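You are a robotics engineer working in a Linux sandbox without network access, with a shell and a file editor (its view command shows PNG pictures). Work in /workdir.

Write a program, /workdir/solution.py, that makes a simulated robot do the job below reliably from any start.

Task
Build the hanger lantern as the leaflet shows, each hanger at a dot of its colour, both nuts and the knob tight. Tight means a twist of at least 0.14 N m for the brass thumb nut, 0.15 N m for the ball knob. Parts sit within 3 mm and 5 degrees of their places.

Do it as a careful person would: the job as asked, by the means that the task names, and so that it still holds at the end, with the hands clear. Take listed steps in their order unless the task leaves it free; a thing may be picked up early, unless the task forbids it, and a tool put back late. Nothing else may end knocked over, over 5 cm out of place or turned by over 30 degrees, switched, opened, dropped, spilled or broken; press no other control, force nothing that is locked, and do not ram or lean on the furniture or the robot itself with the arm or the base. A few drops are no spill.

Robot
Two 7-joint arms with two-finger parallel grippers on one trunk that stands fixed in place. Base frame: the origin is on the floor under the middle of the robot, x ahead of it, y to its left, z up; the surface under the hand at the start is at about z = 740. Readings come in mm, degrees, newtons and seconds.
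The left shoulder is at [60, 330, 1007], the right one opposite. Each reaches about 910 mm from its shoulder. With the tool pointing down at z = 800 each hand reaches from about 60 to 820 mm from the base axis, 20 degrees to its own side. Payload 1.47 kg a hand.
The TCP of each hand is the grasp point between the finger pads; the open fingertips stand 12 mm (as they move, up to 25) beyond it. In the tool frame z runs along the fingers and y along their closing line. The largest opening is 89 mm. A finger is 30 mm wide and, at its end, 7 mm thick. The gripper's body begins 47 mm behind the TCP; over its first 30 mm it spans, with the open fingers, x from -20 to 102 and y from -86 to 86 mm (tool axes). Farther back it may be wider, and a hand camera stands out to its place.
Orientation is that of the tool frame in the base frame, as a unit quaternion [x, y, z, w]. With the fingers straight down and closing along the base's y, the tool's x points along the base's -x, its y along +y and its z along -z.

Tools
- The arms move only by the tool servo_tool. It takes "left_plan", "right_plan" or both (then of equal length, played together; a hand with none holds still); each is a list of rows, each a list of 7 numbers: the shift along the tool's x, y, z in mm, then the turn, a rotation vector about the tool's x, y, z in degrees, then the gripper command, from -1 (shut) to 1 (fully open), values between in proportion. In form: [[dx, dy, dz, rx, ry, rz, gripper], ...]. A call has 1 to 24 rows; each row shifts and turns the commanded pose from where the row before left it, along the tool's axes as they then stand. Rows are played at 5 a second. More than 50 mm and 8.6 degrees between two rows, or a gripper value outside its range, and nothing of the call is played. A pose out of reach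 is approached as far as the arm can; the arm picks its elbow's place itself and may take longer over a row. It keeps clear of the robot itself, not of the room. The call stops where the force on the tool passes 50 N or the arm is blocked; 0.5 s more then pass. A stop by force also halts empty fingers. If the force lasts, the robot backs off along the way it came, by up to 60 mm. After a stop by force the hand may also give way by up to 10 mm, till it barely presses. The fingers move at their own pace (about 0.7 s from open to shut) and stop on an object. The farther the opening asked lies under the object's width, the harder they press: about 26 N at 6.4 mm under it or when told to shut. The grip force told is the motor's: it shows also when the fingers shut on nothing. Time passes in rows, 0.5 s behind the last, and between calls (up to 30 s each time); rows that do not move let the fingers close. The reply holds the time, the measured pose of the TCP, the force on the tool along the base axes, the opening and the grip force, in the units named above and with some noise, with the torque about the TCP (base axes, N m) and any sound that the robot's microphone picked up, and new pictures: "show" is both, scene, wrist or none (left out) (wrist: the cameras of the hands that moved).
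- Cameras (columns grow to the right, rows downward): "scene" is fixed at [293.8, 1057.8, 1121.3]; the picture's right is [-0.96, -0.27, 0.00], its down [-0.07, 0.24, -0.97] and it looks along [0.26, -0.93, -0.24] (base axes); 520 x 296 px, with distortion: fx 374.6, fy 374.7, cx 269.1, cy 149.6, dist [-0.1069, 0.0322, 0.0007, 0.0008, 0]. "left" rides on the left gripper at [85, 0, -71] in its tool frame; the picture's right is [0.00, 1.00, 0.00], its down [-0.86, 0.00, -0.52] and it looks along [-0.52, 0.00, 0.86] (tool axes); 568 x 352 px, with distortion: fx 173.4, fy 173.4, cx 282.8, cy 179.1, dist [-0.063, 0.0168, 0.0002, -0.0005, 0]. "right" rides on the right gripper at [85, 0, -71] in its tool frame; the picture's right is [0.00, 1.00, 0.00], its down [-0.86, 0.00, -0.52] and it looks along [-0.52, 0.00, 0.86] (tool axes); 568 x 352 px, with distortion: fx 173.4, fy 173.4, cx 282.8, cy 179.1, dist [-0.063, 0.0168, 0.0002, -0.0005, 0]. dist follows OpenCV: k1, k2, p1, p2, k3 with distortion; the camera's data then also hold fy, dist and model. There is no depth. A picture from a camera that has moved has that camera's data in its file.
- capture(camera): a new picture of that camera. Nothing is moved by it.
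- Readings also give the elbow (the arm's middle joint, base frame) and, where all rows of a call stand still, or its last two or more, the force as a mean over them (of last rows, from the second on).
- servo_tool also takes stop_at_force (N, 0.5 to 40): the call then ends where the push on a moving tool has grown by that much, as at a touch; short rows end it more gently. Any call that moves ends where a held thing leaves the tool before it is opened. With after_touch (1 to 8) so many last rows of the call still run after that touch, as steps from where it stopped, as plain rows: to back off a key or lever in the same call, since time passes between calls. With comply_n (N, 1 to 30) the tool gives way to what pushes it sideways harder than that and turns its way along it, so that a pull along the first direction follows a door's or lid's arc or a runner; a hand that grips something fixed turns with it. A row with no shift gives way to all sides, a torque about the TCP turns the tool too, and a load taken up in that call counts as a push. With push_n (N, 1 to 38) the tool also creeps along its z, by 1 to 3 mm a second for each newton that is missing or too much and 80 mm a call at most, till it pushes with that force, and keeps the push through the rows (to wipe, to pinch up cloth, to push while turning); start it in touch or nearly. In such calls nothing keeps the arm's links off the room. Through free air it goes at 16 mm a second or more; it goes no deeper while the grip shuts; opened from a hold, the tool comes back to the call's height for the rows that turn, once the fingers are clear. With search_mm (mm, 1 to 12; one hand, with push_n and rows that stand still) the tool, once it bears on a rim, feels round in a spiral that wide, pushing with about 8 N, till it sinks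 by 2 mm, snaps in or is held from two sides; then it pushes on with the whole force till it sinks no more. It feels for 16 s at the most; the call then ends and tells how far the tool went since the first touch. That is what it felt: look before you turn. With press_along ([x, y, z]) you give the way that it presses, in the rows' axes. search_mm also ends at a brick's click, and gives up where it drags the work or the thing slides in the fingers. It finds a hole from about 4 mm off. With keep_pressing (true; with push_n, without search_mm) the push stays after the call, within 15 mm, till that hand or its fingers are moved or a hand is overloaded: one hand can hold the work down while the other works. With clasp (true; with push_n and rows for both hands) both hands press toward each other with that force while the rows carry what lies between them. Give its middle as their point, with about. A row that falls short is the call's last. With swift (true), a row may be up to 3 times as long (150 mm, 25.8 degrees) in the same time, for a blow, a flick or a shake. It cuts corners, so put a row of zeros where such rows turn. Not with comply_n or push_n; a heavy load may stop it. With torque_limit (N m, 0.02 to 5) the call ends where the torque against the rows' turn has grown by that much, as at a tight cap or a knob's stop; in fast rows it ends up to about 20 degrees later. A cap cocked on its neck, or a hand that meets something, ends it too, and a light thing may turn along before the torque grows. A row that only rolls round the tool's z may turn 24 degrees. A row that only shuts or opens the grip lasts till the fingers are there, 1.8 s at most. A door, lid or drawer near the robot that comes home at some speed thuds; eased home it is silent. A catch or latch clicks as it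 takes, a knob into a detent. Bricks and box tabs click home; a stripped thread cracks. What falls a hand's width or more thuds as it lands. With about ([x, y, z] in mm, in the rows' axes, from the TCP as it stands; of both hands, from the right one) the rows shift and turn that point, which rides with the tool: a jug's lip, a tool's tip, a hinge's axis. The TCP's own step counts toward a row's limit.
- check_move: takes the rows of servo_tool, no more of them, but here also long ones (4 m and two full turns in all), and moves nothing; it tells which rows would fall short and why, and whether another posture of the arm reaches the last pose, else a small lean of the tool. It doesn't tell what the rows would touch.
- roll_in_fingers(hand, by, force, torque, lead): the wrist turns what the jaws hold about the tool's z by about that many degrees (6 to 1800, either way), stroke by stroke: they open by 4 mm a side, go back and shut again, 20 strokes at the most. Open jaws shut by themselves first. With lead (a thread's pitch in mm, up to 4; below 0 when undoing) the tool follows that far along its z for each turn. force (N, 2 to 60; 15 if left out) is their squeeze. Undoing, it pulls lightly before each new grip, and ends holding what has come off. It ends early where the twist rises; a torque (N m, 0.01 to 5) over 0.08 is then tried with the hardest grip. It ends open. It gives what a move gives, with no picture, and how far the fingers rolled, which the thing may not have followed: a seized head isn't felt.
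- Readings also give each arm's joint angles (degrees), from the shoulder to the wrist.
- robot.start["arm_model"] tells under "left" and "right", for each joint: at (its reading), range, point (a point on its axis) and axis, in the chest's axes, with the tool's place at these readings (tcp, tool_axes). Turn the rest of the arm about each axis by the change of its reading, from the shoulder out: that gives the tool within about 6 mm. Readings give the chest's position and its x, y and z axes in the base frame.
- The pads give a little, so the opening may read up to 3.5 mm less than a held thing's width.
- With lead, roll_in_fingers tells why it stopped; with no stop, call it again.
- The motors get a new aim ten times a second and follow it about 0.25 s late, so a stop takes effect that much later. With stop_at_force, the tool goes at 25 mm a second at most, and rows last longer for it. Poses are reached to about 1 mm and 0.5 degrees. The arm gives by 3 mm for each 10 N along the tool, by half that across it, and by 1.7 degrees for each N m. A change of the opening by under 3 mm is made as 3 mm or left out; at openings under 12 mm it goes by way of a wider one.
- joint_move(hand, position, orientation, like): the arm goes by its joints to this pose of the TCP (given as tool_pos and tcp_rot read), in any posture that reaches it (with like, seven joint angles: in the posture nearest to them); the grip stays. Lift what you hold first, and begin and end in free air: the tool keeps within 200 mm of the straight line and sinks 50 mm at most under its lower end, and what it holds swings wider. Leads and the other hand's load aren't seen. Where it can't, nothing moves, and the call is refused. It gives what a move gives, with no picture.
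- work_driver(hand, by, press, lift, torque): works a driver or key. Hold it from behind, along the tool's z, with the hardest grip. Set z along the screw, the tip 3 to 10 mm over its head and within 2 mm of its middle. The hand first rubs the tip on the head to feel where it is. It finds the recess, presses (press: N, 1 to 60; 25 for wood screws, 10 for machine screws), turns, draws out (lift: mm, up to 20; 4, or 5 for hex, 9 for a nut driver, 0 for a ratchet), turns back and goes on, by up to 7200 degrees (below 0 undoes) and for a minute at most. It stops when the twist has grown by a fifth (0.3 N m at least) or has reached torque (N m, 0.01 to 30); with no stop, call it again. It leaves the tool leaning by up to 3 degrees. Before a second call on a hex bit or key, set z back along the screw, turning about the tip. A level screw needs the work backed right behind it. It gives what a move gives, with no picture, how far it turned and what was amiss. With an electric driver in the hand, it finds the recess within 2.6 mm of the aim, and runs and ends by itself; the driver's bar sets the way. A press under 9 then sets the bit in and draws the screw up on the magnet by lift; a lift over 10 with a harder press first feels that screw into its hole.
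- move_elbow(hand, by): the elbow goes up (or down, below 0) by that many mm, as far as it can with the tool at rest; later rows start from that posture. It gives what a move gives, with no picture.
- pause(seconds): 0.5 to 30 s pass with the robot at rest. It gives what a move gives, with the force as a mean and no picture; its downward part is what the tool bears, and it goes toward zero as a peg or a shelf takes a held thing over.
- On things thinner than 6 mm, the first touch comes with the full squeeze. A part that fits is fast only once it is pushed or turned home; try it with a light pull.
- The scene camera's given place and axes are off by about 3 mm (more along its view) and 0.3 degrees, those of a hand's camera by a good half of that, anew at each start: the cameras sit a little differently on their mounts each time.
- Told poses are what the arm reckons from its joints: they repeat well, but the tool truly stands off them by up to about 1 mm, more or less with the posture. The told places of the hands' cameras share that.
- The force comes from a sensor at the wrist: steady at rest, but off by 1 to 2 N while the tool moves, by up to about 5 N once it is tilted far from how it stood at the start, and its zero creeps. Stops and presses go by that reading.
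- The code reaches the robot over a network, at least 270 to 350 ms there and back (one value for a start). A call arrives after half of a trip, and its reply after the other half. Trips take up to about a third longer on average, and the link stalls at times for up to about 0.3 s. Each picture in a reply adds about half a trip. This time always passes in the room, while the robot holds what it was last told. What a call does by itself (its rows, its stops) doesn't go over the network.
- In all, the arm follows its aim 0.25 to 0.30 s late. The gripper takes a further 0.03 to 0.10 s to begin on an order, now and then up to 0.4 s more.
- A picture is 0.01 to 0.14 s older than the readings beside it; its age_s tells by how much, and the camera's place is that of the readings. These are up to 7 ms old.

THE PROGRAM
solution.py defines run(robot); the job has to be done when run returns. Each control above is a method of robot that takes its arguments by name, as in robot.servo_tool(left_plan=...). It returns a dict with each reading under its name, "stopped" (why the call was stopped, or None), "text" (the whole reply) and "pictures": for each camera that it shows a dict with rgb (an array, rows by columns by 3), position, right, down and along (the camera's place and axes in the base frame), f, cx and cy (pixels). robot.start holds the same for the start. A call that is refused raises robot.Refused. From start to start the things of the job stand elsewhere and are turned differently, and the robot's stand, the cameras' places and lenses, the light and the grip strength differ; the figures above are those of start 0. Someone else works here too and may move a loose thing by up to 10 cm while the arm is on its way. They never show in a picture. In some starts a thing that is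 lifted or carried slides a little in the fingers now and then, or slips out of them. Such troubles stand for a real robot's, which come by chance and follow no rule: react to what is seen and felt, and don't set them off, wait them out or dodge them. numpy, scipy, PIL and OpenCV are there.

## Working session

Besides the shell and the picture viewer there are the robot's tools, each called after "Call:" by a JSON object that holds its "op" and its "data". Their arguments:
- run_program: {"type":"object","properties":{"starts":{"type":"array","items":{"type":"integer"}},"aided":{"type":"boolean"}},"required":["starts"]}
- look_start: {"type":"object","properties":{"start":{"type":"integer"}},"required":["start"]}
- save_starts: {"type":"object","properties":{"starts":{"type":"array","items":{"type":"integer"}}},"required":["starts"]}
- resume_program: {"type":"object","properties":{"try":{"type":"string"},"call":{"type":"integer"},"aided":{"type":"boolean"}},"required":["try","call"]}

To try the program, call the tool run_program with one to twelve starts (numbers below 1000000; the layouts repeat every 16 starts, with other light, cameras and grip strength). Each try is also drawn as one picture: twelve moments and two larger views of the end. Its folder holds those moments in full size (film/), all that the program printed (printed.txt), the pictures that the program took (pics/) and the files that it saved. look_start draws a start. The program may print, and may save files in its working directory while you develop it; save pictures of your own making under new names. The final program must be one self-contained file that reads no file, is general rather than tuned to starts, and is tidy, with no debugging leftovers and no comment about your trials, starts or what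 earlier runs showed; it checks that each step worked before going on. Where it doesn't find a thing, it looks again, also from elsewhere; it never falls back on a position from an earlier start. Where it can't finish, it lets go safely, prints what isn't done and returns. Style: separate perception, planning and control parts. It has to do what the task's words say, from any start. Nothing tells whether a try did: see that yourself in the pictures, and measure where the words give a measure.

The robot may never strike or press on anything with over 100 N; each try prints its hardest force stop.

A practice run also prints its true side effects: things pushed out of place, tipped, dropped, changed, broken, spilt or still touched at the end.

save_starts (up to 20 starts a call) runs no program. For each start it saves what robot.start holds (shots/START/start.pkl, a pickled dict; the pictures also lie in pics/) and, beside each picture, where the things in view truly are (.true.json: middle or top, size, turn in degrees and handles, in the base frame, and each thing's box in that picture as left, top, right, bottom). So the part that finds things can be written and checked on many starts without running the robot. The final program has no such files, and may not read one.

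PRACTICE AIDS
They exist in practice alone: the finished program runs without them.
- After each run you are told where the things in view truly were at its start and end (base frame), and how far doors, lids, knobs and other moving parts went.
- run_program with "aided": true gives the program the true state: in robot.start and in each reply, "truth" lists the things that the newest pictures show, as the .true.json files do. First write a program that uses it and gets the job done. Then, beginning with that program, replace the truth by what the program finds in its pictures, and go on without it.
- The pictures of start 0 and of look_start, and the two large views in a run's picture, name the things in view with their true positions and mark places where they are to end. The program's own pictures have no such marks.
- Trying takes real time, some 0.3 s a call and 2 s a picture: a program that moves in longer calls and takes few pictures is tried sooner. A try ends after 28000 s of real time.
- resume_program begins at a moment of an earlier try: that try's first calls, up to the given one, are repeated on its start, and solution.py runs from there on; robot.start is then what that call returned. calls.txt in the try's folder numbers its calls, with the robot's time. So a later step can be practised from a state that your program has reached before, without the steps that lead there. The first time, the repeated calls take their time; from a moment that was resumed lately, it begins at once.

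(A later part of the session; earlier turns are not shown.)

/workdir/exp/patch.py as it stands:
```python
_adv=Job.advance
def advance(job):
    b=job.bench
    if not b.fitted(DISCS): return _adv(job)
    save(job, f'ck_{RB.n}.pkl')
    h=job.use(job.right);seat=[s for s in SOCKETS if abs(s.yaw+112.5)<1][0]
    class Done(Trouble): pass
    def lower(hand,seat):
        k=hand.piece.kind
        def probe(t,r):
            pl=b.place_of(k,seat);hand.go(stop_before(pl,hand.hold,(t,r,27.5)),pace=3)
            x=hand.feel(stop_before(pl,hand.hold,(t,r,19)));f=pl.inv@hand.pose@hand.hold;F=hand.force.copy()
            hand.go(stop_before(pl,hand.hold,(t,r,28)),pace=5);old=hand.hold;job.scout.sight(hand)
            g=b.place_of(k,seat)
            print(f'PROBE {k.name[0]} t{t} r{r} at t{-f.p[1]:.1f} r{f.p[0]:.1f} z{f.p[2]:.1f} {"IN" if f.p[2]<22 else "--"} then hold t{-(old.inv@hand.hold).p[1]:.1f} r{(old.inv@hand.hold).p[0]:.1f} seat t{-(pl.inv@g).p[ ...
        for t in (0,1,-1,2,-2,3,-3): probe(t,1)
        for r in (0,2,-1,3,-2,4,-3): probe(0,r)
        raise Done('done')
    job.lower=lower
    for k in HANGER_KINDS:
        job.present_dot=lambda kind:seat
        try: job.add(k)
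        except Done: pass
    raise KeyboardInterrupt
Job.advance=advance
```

```bash
cd /workdir && ls && wc -l src/*.py && cat b.sh && ls exp runs | head -80
```

```text
__pycache__
b.sh
cal0.py
data.py
dev.py
ed.py
exp
kin0.py
lens.pkl
lg.sh
lib0.py
m1.py
m2.py
m3.py
m4.py
m5.py
mot0.py
pics
rp.py
runs
seat.pkl
sheet.py
shots
solution.py
src
start0
t1.py
t10.py
t11.py
t12.py
t13.py
t14.py
t15.py
t16.py
t17.py
t18.py
t19.py
t2.py
t3.py
t4.py
t5.py
t6.py
t7.py
t8.py
t9.py
v
  109 src/10_geometry.py
  111 src/20_solids.py
  108 src/25_parts.py
  111 src/27_kinds.py
  184 src/30_vision.py
   71 src/32_find.py
   52 src/34_track.py
   76 src/40_kin.py
   78 src/42_bench.py
  248 src/50_plan.py
  161 src/60_hand.py
  428 src/70_job.py
 1737 total
#!/bin/bash
# b.sh final | b.sh dev [stop-expression] [resume-checkpoint]
cd /workdir; cat src/*.py > solution.py
if [ "$1" = dev ]; then
  cat exp/trace.py >> solution.py
  echo "STOP = ${2:-None}" >> solution.py
  echo "RESUME = '/workdir/runs/$3'" >> solution.py
  [ -f exp/patch.py ] && cat exp/patch.py >> solution.py
fi
python -c "exec(open('solution.py').read())" && wc -l solution.py
exp:
ctl.py
e1.py
e2.py
e3.py
e4.py
e5.py
e6.py
e7.py
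patch.py
trace.py

runs:
002_start1
003_start0
004_start0
005_start0
006_start0
007_start0
008_start0
009_start0
010_start0
011_start0
012_start1
012_start10
012_start11
012_start13
012_start14
012_start15
012_start2
012_start4
012_start5
012_start6
012_start7
012_start8
013_start0
014_start0
015_start0
016_start0
016_start1
017_start0
018_start0
019_start0
020_start0
021_start0
022_start11
022_start2
022_start5
022_start6
```

```bash
cd /workdir && cat src/10_geometry.py src/20_solids.py src/25_parts.py src/27_kinds.py
```

```text
"""Builds the hanger lantern: candle, sleeve, beads, disc, nuts, hangers, lid and knob.

Lengths are in mm, angles in degrees, forces in N, all in the robot's base frame unless said otherwise.
"""
import copy
import heapq
from dataclasses import dataclass, field, replace
from functools import partial
from itertools import product

import cv2
import numpy as np
from scipy.ndimage import gaussian_filter1d, maximum_filter
from scipy.optimize import least_squares
from scipy.spatial.transform import Rotation


class Trouble(Exception):
    """A step did not go as it should."""


class Slipped(Trouble):
    """A held part has left the fingers."""


# ======================================================================================================
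# Geometry
# ======================================================================================================

X, Y, Z = np.eye(3)


def rot(axis, degrees):
    return Rotation.from_rotvec(np.asarray(axis, float) * np.radians(degrees)).as_matrix()


def rotvec(matrix):
    return Rotation.from_matrix(matrix).as_rotvec(degrees=True)


def heading(azimuth):
    return np.array([np.cos(np.radians(azimuth)), np.sin(np.radians(azimuth)), 0.0])


def azimuth_of(vector):
    return float(np.degrees(np.arctan2(vector[1], vector[0])))


def wrap(angle, period=360.0):
    return (angle + period / 2) % period - period / 2


def unit(vectors):
    return vectors / (np.linalg.norm(vectors, axis=-1, keepdims=True) + 1e-12)


def flat(vector):
    return np.asarray(vector, float) * [1, 1, 0]


def pointing(axis):
    """The least turn that takes z to the axis."""
    return rot(unit(np.cross(Z, axis) + 1e-9 * X), np.degrees(np.arccos(np.clip(axis[2], -1, 1))))


def lean(azimuth, tilt):
    """Tool axes with the fingers down, tilted toward the azimuth, and the camera on that side."""
    return rot(Z, azimuth) @ rot(Y, -tilt) @ np.diag([1.0, -1.0, -1.0])


@dataclass(frozen=True, eq=False)
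class Pose:
    p: np.ndarray
    R: np.ndarray = field(default_factory=lambda: np.eye(3))

    def __matmul__(self, other):
        if isinstance(other, Pose):
            return Pose(self.p + self.R @ other.p, self.R @ other.R)
        return np.asarray(other, float) @ self.R.T + self.p

    def __add__(self, shift):
        return Pose(self.p + shift, self.R)

    def __sub__(self, shift):
        return Pose(self.p - shift, self.R)

    @property
    def inv(self):
        return Pose(-self.R.T @ self.p, self.R.T)

    @property
    def yaw(self):
        return azimuth_of(self.R[:, 0])

    @property
    def tilt(self):
        return float(np.degrees(np.arccos(np.clip(self.R[2, 2], -1, 1))))

    def turned(self, matrix, about):
        return Pose(about + matrix @ (self.p - about), matrix @ self.R)

    def toward(self, other, share):
        turn = rotvec(self.R.T @ other.R)
        return Pose(self.p + share * (other.p - self.p), self.R @ rot(turn, share))


def upright(position, yaw=0.0):
    return Pose(np.asarray(position, float), rot(Z, yaw))



@dataclass(frozen=True, eq=False)
class Solid:
    """A box, or a cylinder along z, given by its middle and half its size."""

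    pose: Pose
    half: np.ndarray
    round: bool = False

    def at(self, pose):
        return replace(self, pose=pose @ self.pose)

    def distance(self, points):
        local = np.abs(self.pose.inv @ points)
        if self.round:
            local[..., 0], local[..., 1] = np.hypot(local[..., 0], local[..., 1]), -1e3
        over = local - self.half
        return np.linalg.norm(np.maximum(over, 0), axis=-1) + np.minimum(over.max(-1), 0)

    def hides(self, eye, points, grown):
        """Whether the solid, grown by so much, stands between the eye and each of the points."""
        origin, half = self.pose.inv @ eye, self.half + grown
        ray = (points - eye) @ self.pose.R + 1e-9
        low, high = np.sort([(-half - origin) / ray, (half - origin) / ray], axis=0)
        enter, leave = np.maximum(low.max(-1), 0), np.minimum(high.min(-1), 1)
        if self.round:
            square = (ray[..., :2] ** 2).sum(-1)
            nearest = -(ray[..., :2] @ origin[:2]) / square
            chord = np.sqrt(np.maximum(nearest ** 2 - (origin[:2] @ origin[:2] - half[0] ** 2) / square, 0))
            enter, leave = np.maximum(enter, nearest - chord), np.minimum(leave, nearest + chord)
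        return enter < leave

    def skin(self, step):
        """Points on the surface, no farther apart than the step."""
        grid = np.stack(np.meshgrid(*[np.linspace(-1, 1, int(np.ceil(2 * h / step)) + 1) for h in self.half]), -1)
        grid = grid[np.abs(grid).max(-1) == 1]
        if self.round:
            grid[:, :2] = unit(grid[:, :2]) * np.abs(grid[:, :2]).max(-1, keepdims=True)
        return self.pose @ (grid * self.half)


def box(xs, ys, zs):
    low, high = np.sort([xs, ys, zs], axis=1).T
    return Solid(Pose((low + high) / 2), (high - low) / 2)


def drum(radius, low, high, at=(0, 0)):
    return Solid(upright([*at, (low + high) / 2]), np.array([radius, radius, (high - low) / 2]), True)


def ring(radius, z, at=(0, 0), step=4.0):
    """Edge marks round a level circle. A mark is a point and the edge's direction there."""
    angles = np.linspace(0, 2 * np.pi, int(np.clip(2 * np.pi * radius / step, 10, 64)), endpoint=False)
    out = np.stack([np.cos(angles), np.sin(angles), 0 * angles], -1)
    return np.stack([radius * out + [*at, z], np.cross(Z, out)], 1)


def lines(*corners, step=4.0):
    """Edge marks along straight lines from corner to corner."""
    marks = []
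    for a, b in zip(np.array(corners[:-1], float), np.array(corners[1:], float)):
        count = int(np.clip(np.linalg.norm(b - a) / step, 1, 10))
        marks += [(a + (b - a) * (i + 1) / (count + 1), unit(b - a)) for i in range(count)]
    return np.array(marks)


def carried(marks, pose):
    return np.stack([pose @ marks[:, 0], marks[:, 1] @ pose.R.T], 1)


@dataclass(frozen=True, eq=False)
class Shape:
    """What a thing looks like and the room it takes, in its own frame.

    Sharp edges are listed. The flanks of posts, the rims of balls (radius, height, from and to which height) and
    the mouths of a bore (radius, height, facing up or down) follow from where the eye is.
    """

    edges: tuple = ()
    posts: tuple = ()
    balls: tuple = ()
    mouths: tuple = ()
    bulk: tuple = ()

    @property
    def solids(self):
        return [*self.posts, *self.bulk]

    def outline(self, eye):
        """The edge marks that the thing itself doesn't hide from the eye."""
        marks = list(self.edges)
        for post in self.posts:
            away = flat(eye - post.pose.p)
            share = post.half[0] / (np.linalg.norm(away) + 1e-9)
            for side in (-1, 1) if share < 0.7 else ():
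                flank = post.pose.p + post.half[0] * heading(azimuth_of(away) + side * np.degrees(np.arccos(share)))
                marks.append(lines(flank - post.half[2] * Z, flank + post.half[2] * Z))
        for radius, z, (low, high) in self.balls:
            toward = unit(eye - z * Z)
            share = radius / np.linalg.norm(eye - z * Z)
            facing = Pose(z * Z + share * radius * toward, pointing(toward))
            rim = carried(ring(radius * np.sqrt(1 - share ** 2), 0, step=2.5), facing)
            marks.append(rim[(rim[:, 0, 2] > low) & (rim[:, 0, 2] < high)])
        marks += [ring(radius, z, step=1.5) for radius, z, way in self.mouths if way * unit(eye - z * Z)[2] > 0.25]
        marks = np.concatenate(marks)
        return marks[~hidden(eye, marks[:, 0], self.solids, -0.4)]


def hidden(eye, points, solids, grown):
    return np.any([np.zeros(points.shape[:-1], bool)] + [solid.hides(eye, points, grown) for solid in solids], 0)


# ======================================================================================================
# The kit and the gripper. A part's origin is the middle of its underside.
# ======================================================================================================

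STATIONS = 22.5 + 45 * np.arange(8)
POST_PLACES = (-46.0, 46.0)
BASE_TOP, POST_TOP, ROD_TIP = 28.0, 206.0, 242.0
DISC_SEAT, DISC_TOP, HUB_TOP, STUD_TIP = 222.0, 8.6, 34.0, 66.0
HANGER_RADIUS, HANGER_SEAT, HANGER_LENGTH = 67.5, 4.0, 250.0
DOT_RADIUS = 82.1
CANDLE_SEAT, SLEEVE_SEAT, LID_SEAT, KNOB_SEAT = 16.0, 22.0, 244.0, 278.0
PITCH, THREAD_LEAD_IN = 1.0, 4.0


def round_about(marks):
    return np.concatenate([carried(marks, upright(0 * Z, angle)) for angle in STATIONS])


def hanger_shape():
    def mirrored(points):
        return points + [(x, HANGER_LENGTH - z) for x, z in points[::-1]]

    def on_faces(points):
        return [lines(*[(x, y, z) for x, z in points], step=8) for y in (-4.8, 4.8)]

    def strut(a, b):
        a, b = np.insert(a, 1, 0.0), np.insert(b, 1, 0.0)
        return Solid(Pose((a + b) / 2, pointing(unit(b - a))), np.array([5, 4.8, np.linalg.norm(b - a) / 2]))

    edges = on_faces(mirrored([(7.7, 6), (7.7, 24), (46.2, 87.5), (58, 101), (73.5, 112), (81, 119.5), (82.8, 124.9)]))
    edges += on_faces(mirrored([(-0.3, 35), (54, 124.9)]))
    bulk = [box((54, 73), (-4.8, 4.8), (112, 138)), box((73, 82.5), (-4.8, 4.8), (120, 130))]
    for end, inward in ((0, 1), (HANGER_LENGTH, -1)):
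        edges += on_faces([(-7.7, end + 6 * inward), (-7.7, end + 31 * inward)])
        edges.append(lines(*[(5.3 * x, 4.7 * y, end + 0.3 * inward)
                             for x, y in ((-1, -1), (1, -1), (1, 1), (-1, 1), (-1, -1))], step=2))
        bulk += [box((-7.7, 7.7), (-4.8, 4.8), (end + inward, end + 32 * inward)),
                 strut((3.8, end + 29 * inward), (59.0, end + 120 * inward))]
    return Shape(tuple(edges), (drum(3.3, 32, 218, at=(-4.5, 0)),), bulk=tuple(bulk))


BASE = Shape(
    (ring(89, BASE_TOP), ring(30.1, BASE_TOP), round_about(ring(4.8, BASE_TOP, at=(DOT_RADIUS, 0))),
     round_about(lines(*[(x, y, BASE_TOP) for x, y in ((75, -5.3), (59.6, -5.3), (59.6, 5.3), (75, 5.3))])),
     *[ring(5.9, POST_TOP, at=(0, y)) for y in POST_PLACES], *[ring(1.8, ROD_TIP, at=(0, y)) for y in POST_PLACES]),
    (*[drum(5.9, BASE_TOP, POST_TOP, at=(0, y)) for y in POST_PLACES],
     *[drum(2.6, POST_TOP, ROD_TIP - 1, at=(0, y)) for y in POST_PLACES]),
    bulk=(drum(89, 0, BASE_TOP),))
CANDLE = Shape((ring(22.3, 100), ring(19, 100), ring(22.3, 0)), (drum(22.3, 0, 100),), bulk=(drum(4, 100, 114),))
SLEEVE = Shape((ring(29.1, 135), ring(26.7, 135), ring(29.1, 0)), (drum(29.1, 0, 135),))
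BEAD = Shape(balls=((10.6, 8, (-1.5, 17.5)),), mouths=((3.3, 16, 1), (3.3, 0, -1)),
             bulk=(drum(6.5, 0, 16), drum(9.5, 5, 11)))
NUT = Shape((ring(9.4, 11.6, step=2.5), ring(9.7, 1, step=2.5)), (drum(9.7, 1, 11.4),), mouths=((3.1, 12, 1),))
DISC = Shape(
    (round_about(lines(*[(x, y, DISC_TOP) for x, y in (
        (70.1, -29), (74.5, -7.3), (70.5, -5.6), (58.5, -5.6), (58.5, 5.6), (70.5, 5.6), (74.5, 7.3), (70.1, 29))],
        step=6)), ring(12, HUB_TOP), ring(12, DISC_TOP), ring(1.9, STUD_TIP)),
    (drum(12, DISC_TOP, HUB_TOP), drum(2.6, HUB_TOP, STUD_TIP - 1)), bulk=(drum(75, 0, DISC_TOP),))
DISC_HOLES = Shape(tuple(ring(3.5, DISC_TOP, at=(0, y)) for y in POST_PLACES), bulk=DISC.posts)
HANGER = hanger_shape()
LID = Shape((ring(79.5, 13.6), ring(67.6, 13.6), ring(83.7, 0.4), ring(15.3, 33), ring(3.1, 33)),
            (drum(15.3, 15, 33),), bulk=(drum(79, 2, 13.6), drum(83.5, 0, 1)))
KNOB = Shape(balls=((13.6, 19, (9, 40)),), bulk=(drum(6, 0, 30), drum(11, 11, 27)))

# What stands round the jig, in the frame of the base as it is found.
TABLE_LEVEL = -9.0
JIG = [box((91, 105), (-52, 52), (0, 16)).at(upright(0 * Z, yaw)) for yaw in (0, 90, 180, 270)]
RAILS = [box((x - 6, x + 6), (268, 430), (0, 8)) for x in (-135, -65)]
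RACK = box((-22, 22), (-36, 36), (-HANGER_SEAT, 24))
TABLE = box((-225, 700), (-700, 900), (-70, TABLE_LEVEL))
BOARD = box((-190, 160), (-450, 440), (TABLE_LEVEL, 0))
LEAFLET = box((0, 170), (110, 550), (0, 340)).at(Pose(np.array([215, 0, TABLE_LEVEL]), rot(Y, 30)))
SHELVES = box((-900, -200), (-900, -595), (-700, 1200))
PARTS_AREA, RACKS_AREA = box((-250, 210), (30, 540), (0, 140)), box((-210, 110), (-440, -190), (0, 258))

# A hand's camera in the tool frame.
MOUNT = Pose(np.array([85.05, 0, -70.3]), rot(Y, -31.16) @ rot(Z, 90))
FULLY_OPEN = 89.0


def fingertip(gap):
    """How far the fingertips stand beyond the TCP."""
    return np.sqrt(55 ** 2 - (gap / 2 - 9) ** 2) - 30.0


def gripper(gap):
    """The gripper in the tool frame: fingers first, the camera's housing last."""
    tip, inner = fingertip(gap), gap / 2
    solids = []
    for side in (-1, 1):
        solids += [box((-15.5, 15.5), side * (inner + np.array([0, 7.3])), (tip - 42, tip)),
                   box((-8, 8), side * (inner + np.array([7, 14.3])), (tip - 42, tip - 11)),
                   box((-12, 12), side * (inner + np.array([5, 24])), (tip - 60, tip - 38)),
                   box((-12, 12), (side * 10, side * (52 + 0.38 * gap)), (-70, tip - 55))]
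    return solids + [box((-20, 38), (-52, 52), (-150, -47)), box((-55, -20), (-17, 17), (-117, -80)),
                     box((-38, 38), (-38, 38), (-170, -90)), box((38, 90), (-13, 13), (-130, -85)),
                     box((72, 102), (-13, 13), (-95, -62))]


def finger_shape(side, opened):
    """The edges of one finger that a hand's camera sees. The origin is the middle of the pad's end."""
    strokes = [((15.65, 2.5, -1.9), (15.65, 6.3, -1.9)), ((15.65, 6.85, -3), (15.65, 6.85, -14)),
               ((7.6, 9, -11), (7.6, 13, -11)), ((7.6, 13.85, -12), (7.6, 13.85, -29))]
    if opened:
        strokes += [((13, 0, -0.3), (-13, 0, -0.3)), ((-15.65, 0, -5), (-15.65, 0, -35))]
    return Shape(tuple(lines(*np.array(stroke) * [1, side, 1], step=1.5) for stroke in strokes))


@dataclass(frozen=True, eq=False)
class Look:
    """How a kind of part is told in pictures."""

    shape: Shape
    paint: str
    spots: np.ndarray                     # points of the part that show its paint
    lies: tuple = (upright(0 * Z),)       # the ways it may rest, over the board's level
    sketch: Shape = None                  # an outline that all these have in common, on the first one's level
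    doubt: tuple = (3, 3, 3, 0.01, 0.01, 0.01)
    key: Shape = None                     # edges that tell its turn where the outline doesn't


def lying(azimuth, height, middle):
    """A part on its side, with the point that far along its axis at the height."""
    axes = rot(Z, azimuth) @ rot(Y, 90)
    return Pose(height * Z - axes @ (middle * Z), axes)


BASE_LOOK = Look(BASE, "wood", ring(45, BASE_TOP)[:, 0], tuple(upright(0 * Z, yaw) for yaw in range(0, 180, 5)),
                 Shape((ring(89, BASE_TOP), ring(30.1, BASE_TOP))), (3, 3, 3, 0.01, 0.01, 3))
CANDLE_LOOK = Look(CANDLE, "pale", ring(14, 94)[:, 0])
SLEEVE_LOOK = Look(SLEEVE, "pale", ring(27, 130)[:, 0])
BEAD_LOOK = Look(BEAD, "wood", ring(6, 12)[:, 0],
                 tuple(pose + level * Z for level in (0, TABLE_LEVEL)
                       for pose in (upright(0 * Z), *[lying(azimuth, 10.5, 8) for azimuth in range(0, 180, 20)])),
                 Shape(balls=((10.5, 5, (-20, 20)),)))
NUT_LOOK = Look(NUT, "brass", ring(6.5, 11)[:, 0])
DISC_LOOK = Look(DISC, "wood", ring(35, DISC_TOP)[:, 0],
                 tuple(Pose(7 * Z, slope @ rot(Z, yaw)) for yaw in (0, 11, 22, 34)
                       for slope in (np.eye(3), *[rot(heading(azimuth), 11) for azimuth in range(0, 360, 60)])),
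                 Shape((ring(75, DISC_TOP, step=9), ring(12, HUB_TOP), ring(12, DISC_TOP)), DISC.posts),
                 (3, 3, 5, 5, 5, 6), DISC_HOLES)
LID_LOOK = Look(LID, "pale", ring(45, 14)[:, 0], doubt=(3, 3, 3, 2, 2, 0.01))
KNOB_LOOK = Look(KNOB, "teal", ring(6, 24)[:, 0])
HANGER_LOOKS = [Look(HANGER, paint, lines((0, 0, 250), (0, 0, 222), (40, 0, 160), step=12)[:, 0],
                     (upright(HANGER_SEAT * Z),), doubt=(3, 3, 2, 1.2, 1.2, 3)) for paint in ("yellow", "teal")]

OPEN_BY, LIFT, PAD = 15.0, 38.0, 15.65
SPANNER_GAP, SPANNER_TRAIL, SPANNER_SLACK = 74.0, 33.0, 12.0
ALL_ROUND = tuple(range(0, 360, 15))


@dataclass(frozen=True, eq=False)
class Kind:
    """How a kind of part is taken and set in its seat."""

    name: str
    look: Look
    seats: tuple                          # in the lantern's frame
    width: float                          # what the fingers read on it
    floor: float                          # how low on it the fingertips go
    entry: float                          # how far over its seat it meets what guides it in
    stops: tuple                          # where to look on the way in: behind, to the right of and over the seat
    leans: tuple = (0, 5, 10, 16, 24, 35)
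    sides: tuple = ALL_ROUND              # the azimuths at which it can be gripped
    turns: tuple = ALL_ROUND              # the turns with which it fits its seat
    aheads: tuple = (8,)                  # how far past its axis leaning fingers may go
    clear: float = 45.0                   # how far back along the fingers the hand is clear of it
    release: float = 6.0                  # how much the fingers open to let it go
    shy: float = 0.0                      # how far the hand moves to its right meanwhile
    reversible: float = 0.0               # its height, if either end may be up
    torque: float = 0.0                   # what makes it tight, if it has a thread

    @property
    def shape(self):
        return self.look.shape

    @property
    def count(self):
        return 4 if self.shape is HANGER else len(self.seats)

    @property
    def small(self):
        return max(solid.half.max() for solid in self.shape.solids) < 20

    @property
    def rest(self):
        """How far over its seat it comes to rest when it is set down."""
        return self.entry - THREAD_LEAD_IN if self.torque else 0.0

    def grip(self, azimuth, tilt, ahead=8):
        """The tool's pose in the part's frame."""
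        axes = lean(azimuth, tilt)
        tip = np.clip(0.4 * tilt, -8, ahead) * heading(azimuth) + (self.floor + PAD * abs(axes[2, 0])) * Z
        return Pose(tip - fingertip(self.width) * axes[:, 2], axes)


def seats_at(height, places=(0,)):
    return tuple(upright([0, y, height]) for y in places)


SOCKETS = tuple(upright(HANGER_RADIUS * heading(station) + HANGER_SEAT * Z, station) for station in STATIONS)
CANDLES = Kind("candle", CANDLE_LOOK, seats_at(CANDLE_SEAT), 44.7, 45, 12, ((80, 0, 26), (0, 0, 18)), (45, 55, 38),
               aheads=(-1,), clear=65, release=5)
SLEEVES = Kind("sleeve", SLEEVE_LOOK, seats_at(SLEEVE_SEAT), 57.7, 96, 6, ((80, 0, 120), (0, 0, 120), (0, 0, 13)),
               (78, 70, 85), aheads=(2,), clear=65, release=4, reversible=135)
BEADS = Kind("bead", BEAD_LOOK, seats_at(POST_TOP, POST_PLACES), 20.6, 2, 36, ((0, 0, 54), (0, 0, 41)), reversible=16)
DISCS = Kind("disc", DISC_LOOK, seats_at(DISC_SEAT), 24.1, 11, 20, ((100, 0, 36), (0, 0, 25)), turns=(0, 180), clear=65)
NUTS = Kind("nut", NUT_LOOK, seats_at(DISC_SEAT + DISC_TOP, POST_PLACES), 19.9, 2, 11.4, ((0, 0, 30), (0, 0, 16)),
            reversible=12, torque=0.14)
YELLOWS, TEALS = (Kind(f"{look.paint} hanger", look, SOCKETS, 15.9, 229.6, 24, ((0, 60, LIFT), (0, 22, 31), (0, 0, 30)),
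                       (20, 26, 14, 32), (90,), (0,), aheads=(7, -3), clear=40, release=4.5, shy=2)
                  for look in HANGER_LOOKS)
LIDS = Kind("lid", LID_LOOK, seats_at(LID_SEAT), 31.9, 17, 32, ((105, 0, 56), (0, 0, 51), (0, 0, 47)))
KNOBS = Kind("knob", KNOB_LOOK, seats_at(KNOB_SEAT), 27.0, 11, 10, ((0, 0, 28), (0, 0, 15)), torque=0.15)

LOOSE_KINDS, HANGER_KINDS = (SLEEVES, CANDLES, LIDS, DISCS, KNOBS, NUTS, BEADS), (YELLOWS, TEALS)
LEAFLET_ORDER = (CANDLES, SLEEVES, BEADS, DISCS, NUTS, YELLOWS, TEALS, LIDS, KNOBS)
```

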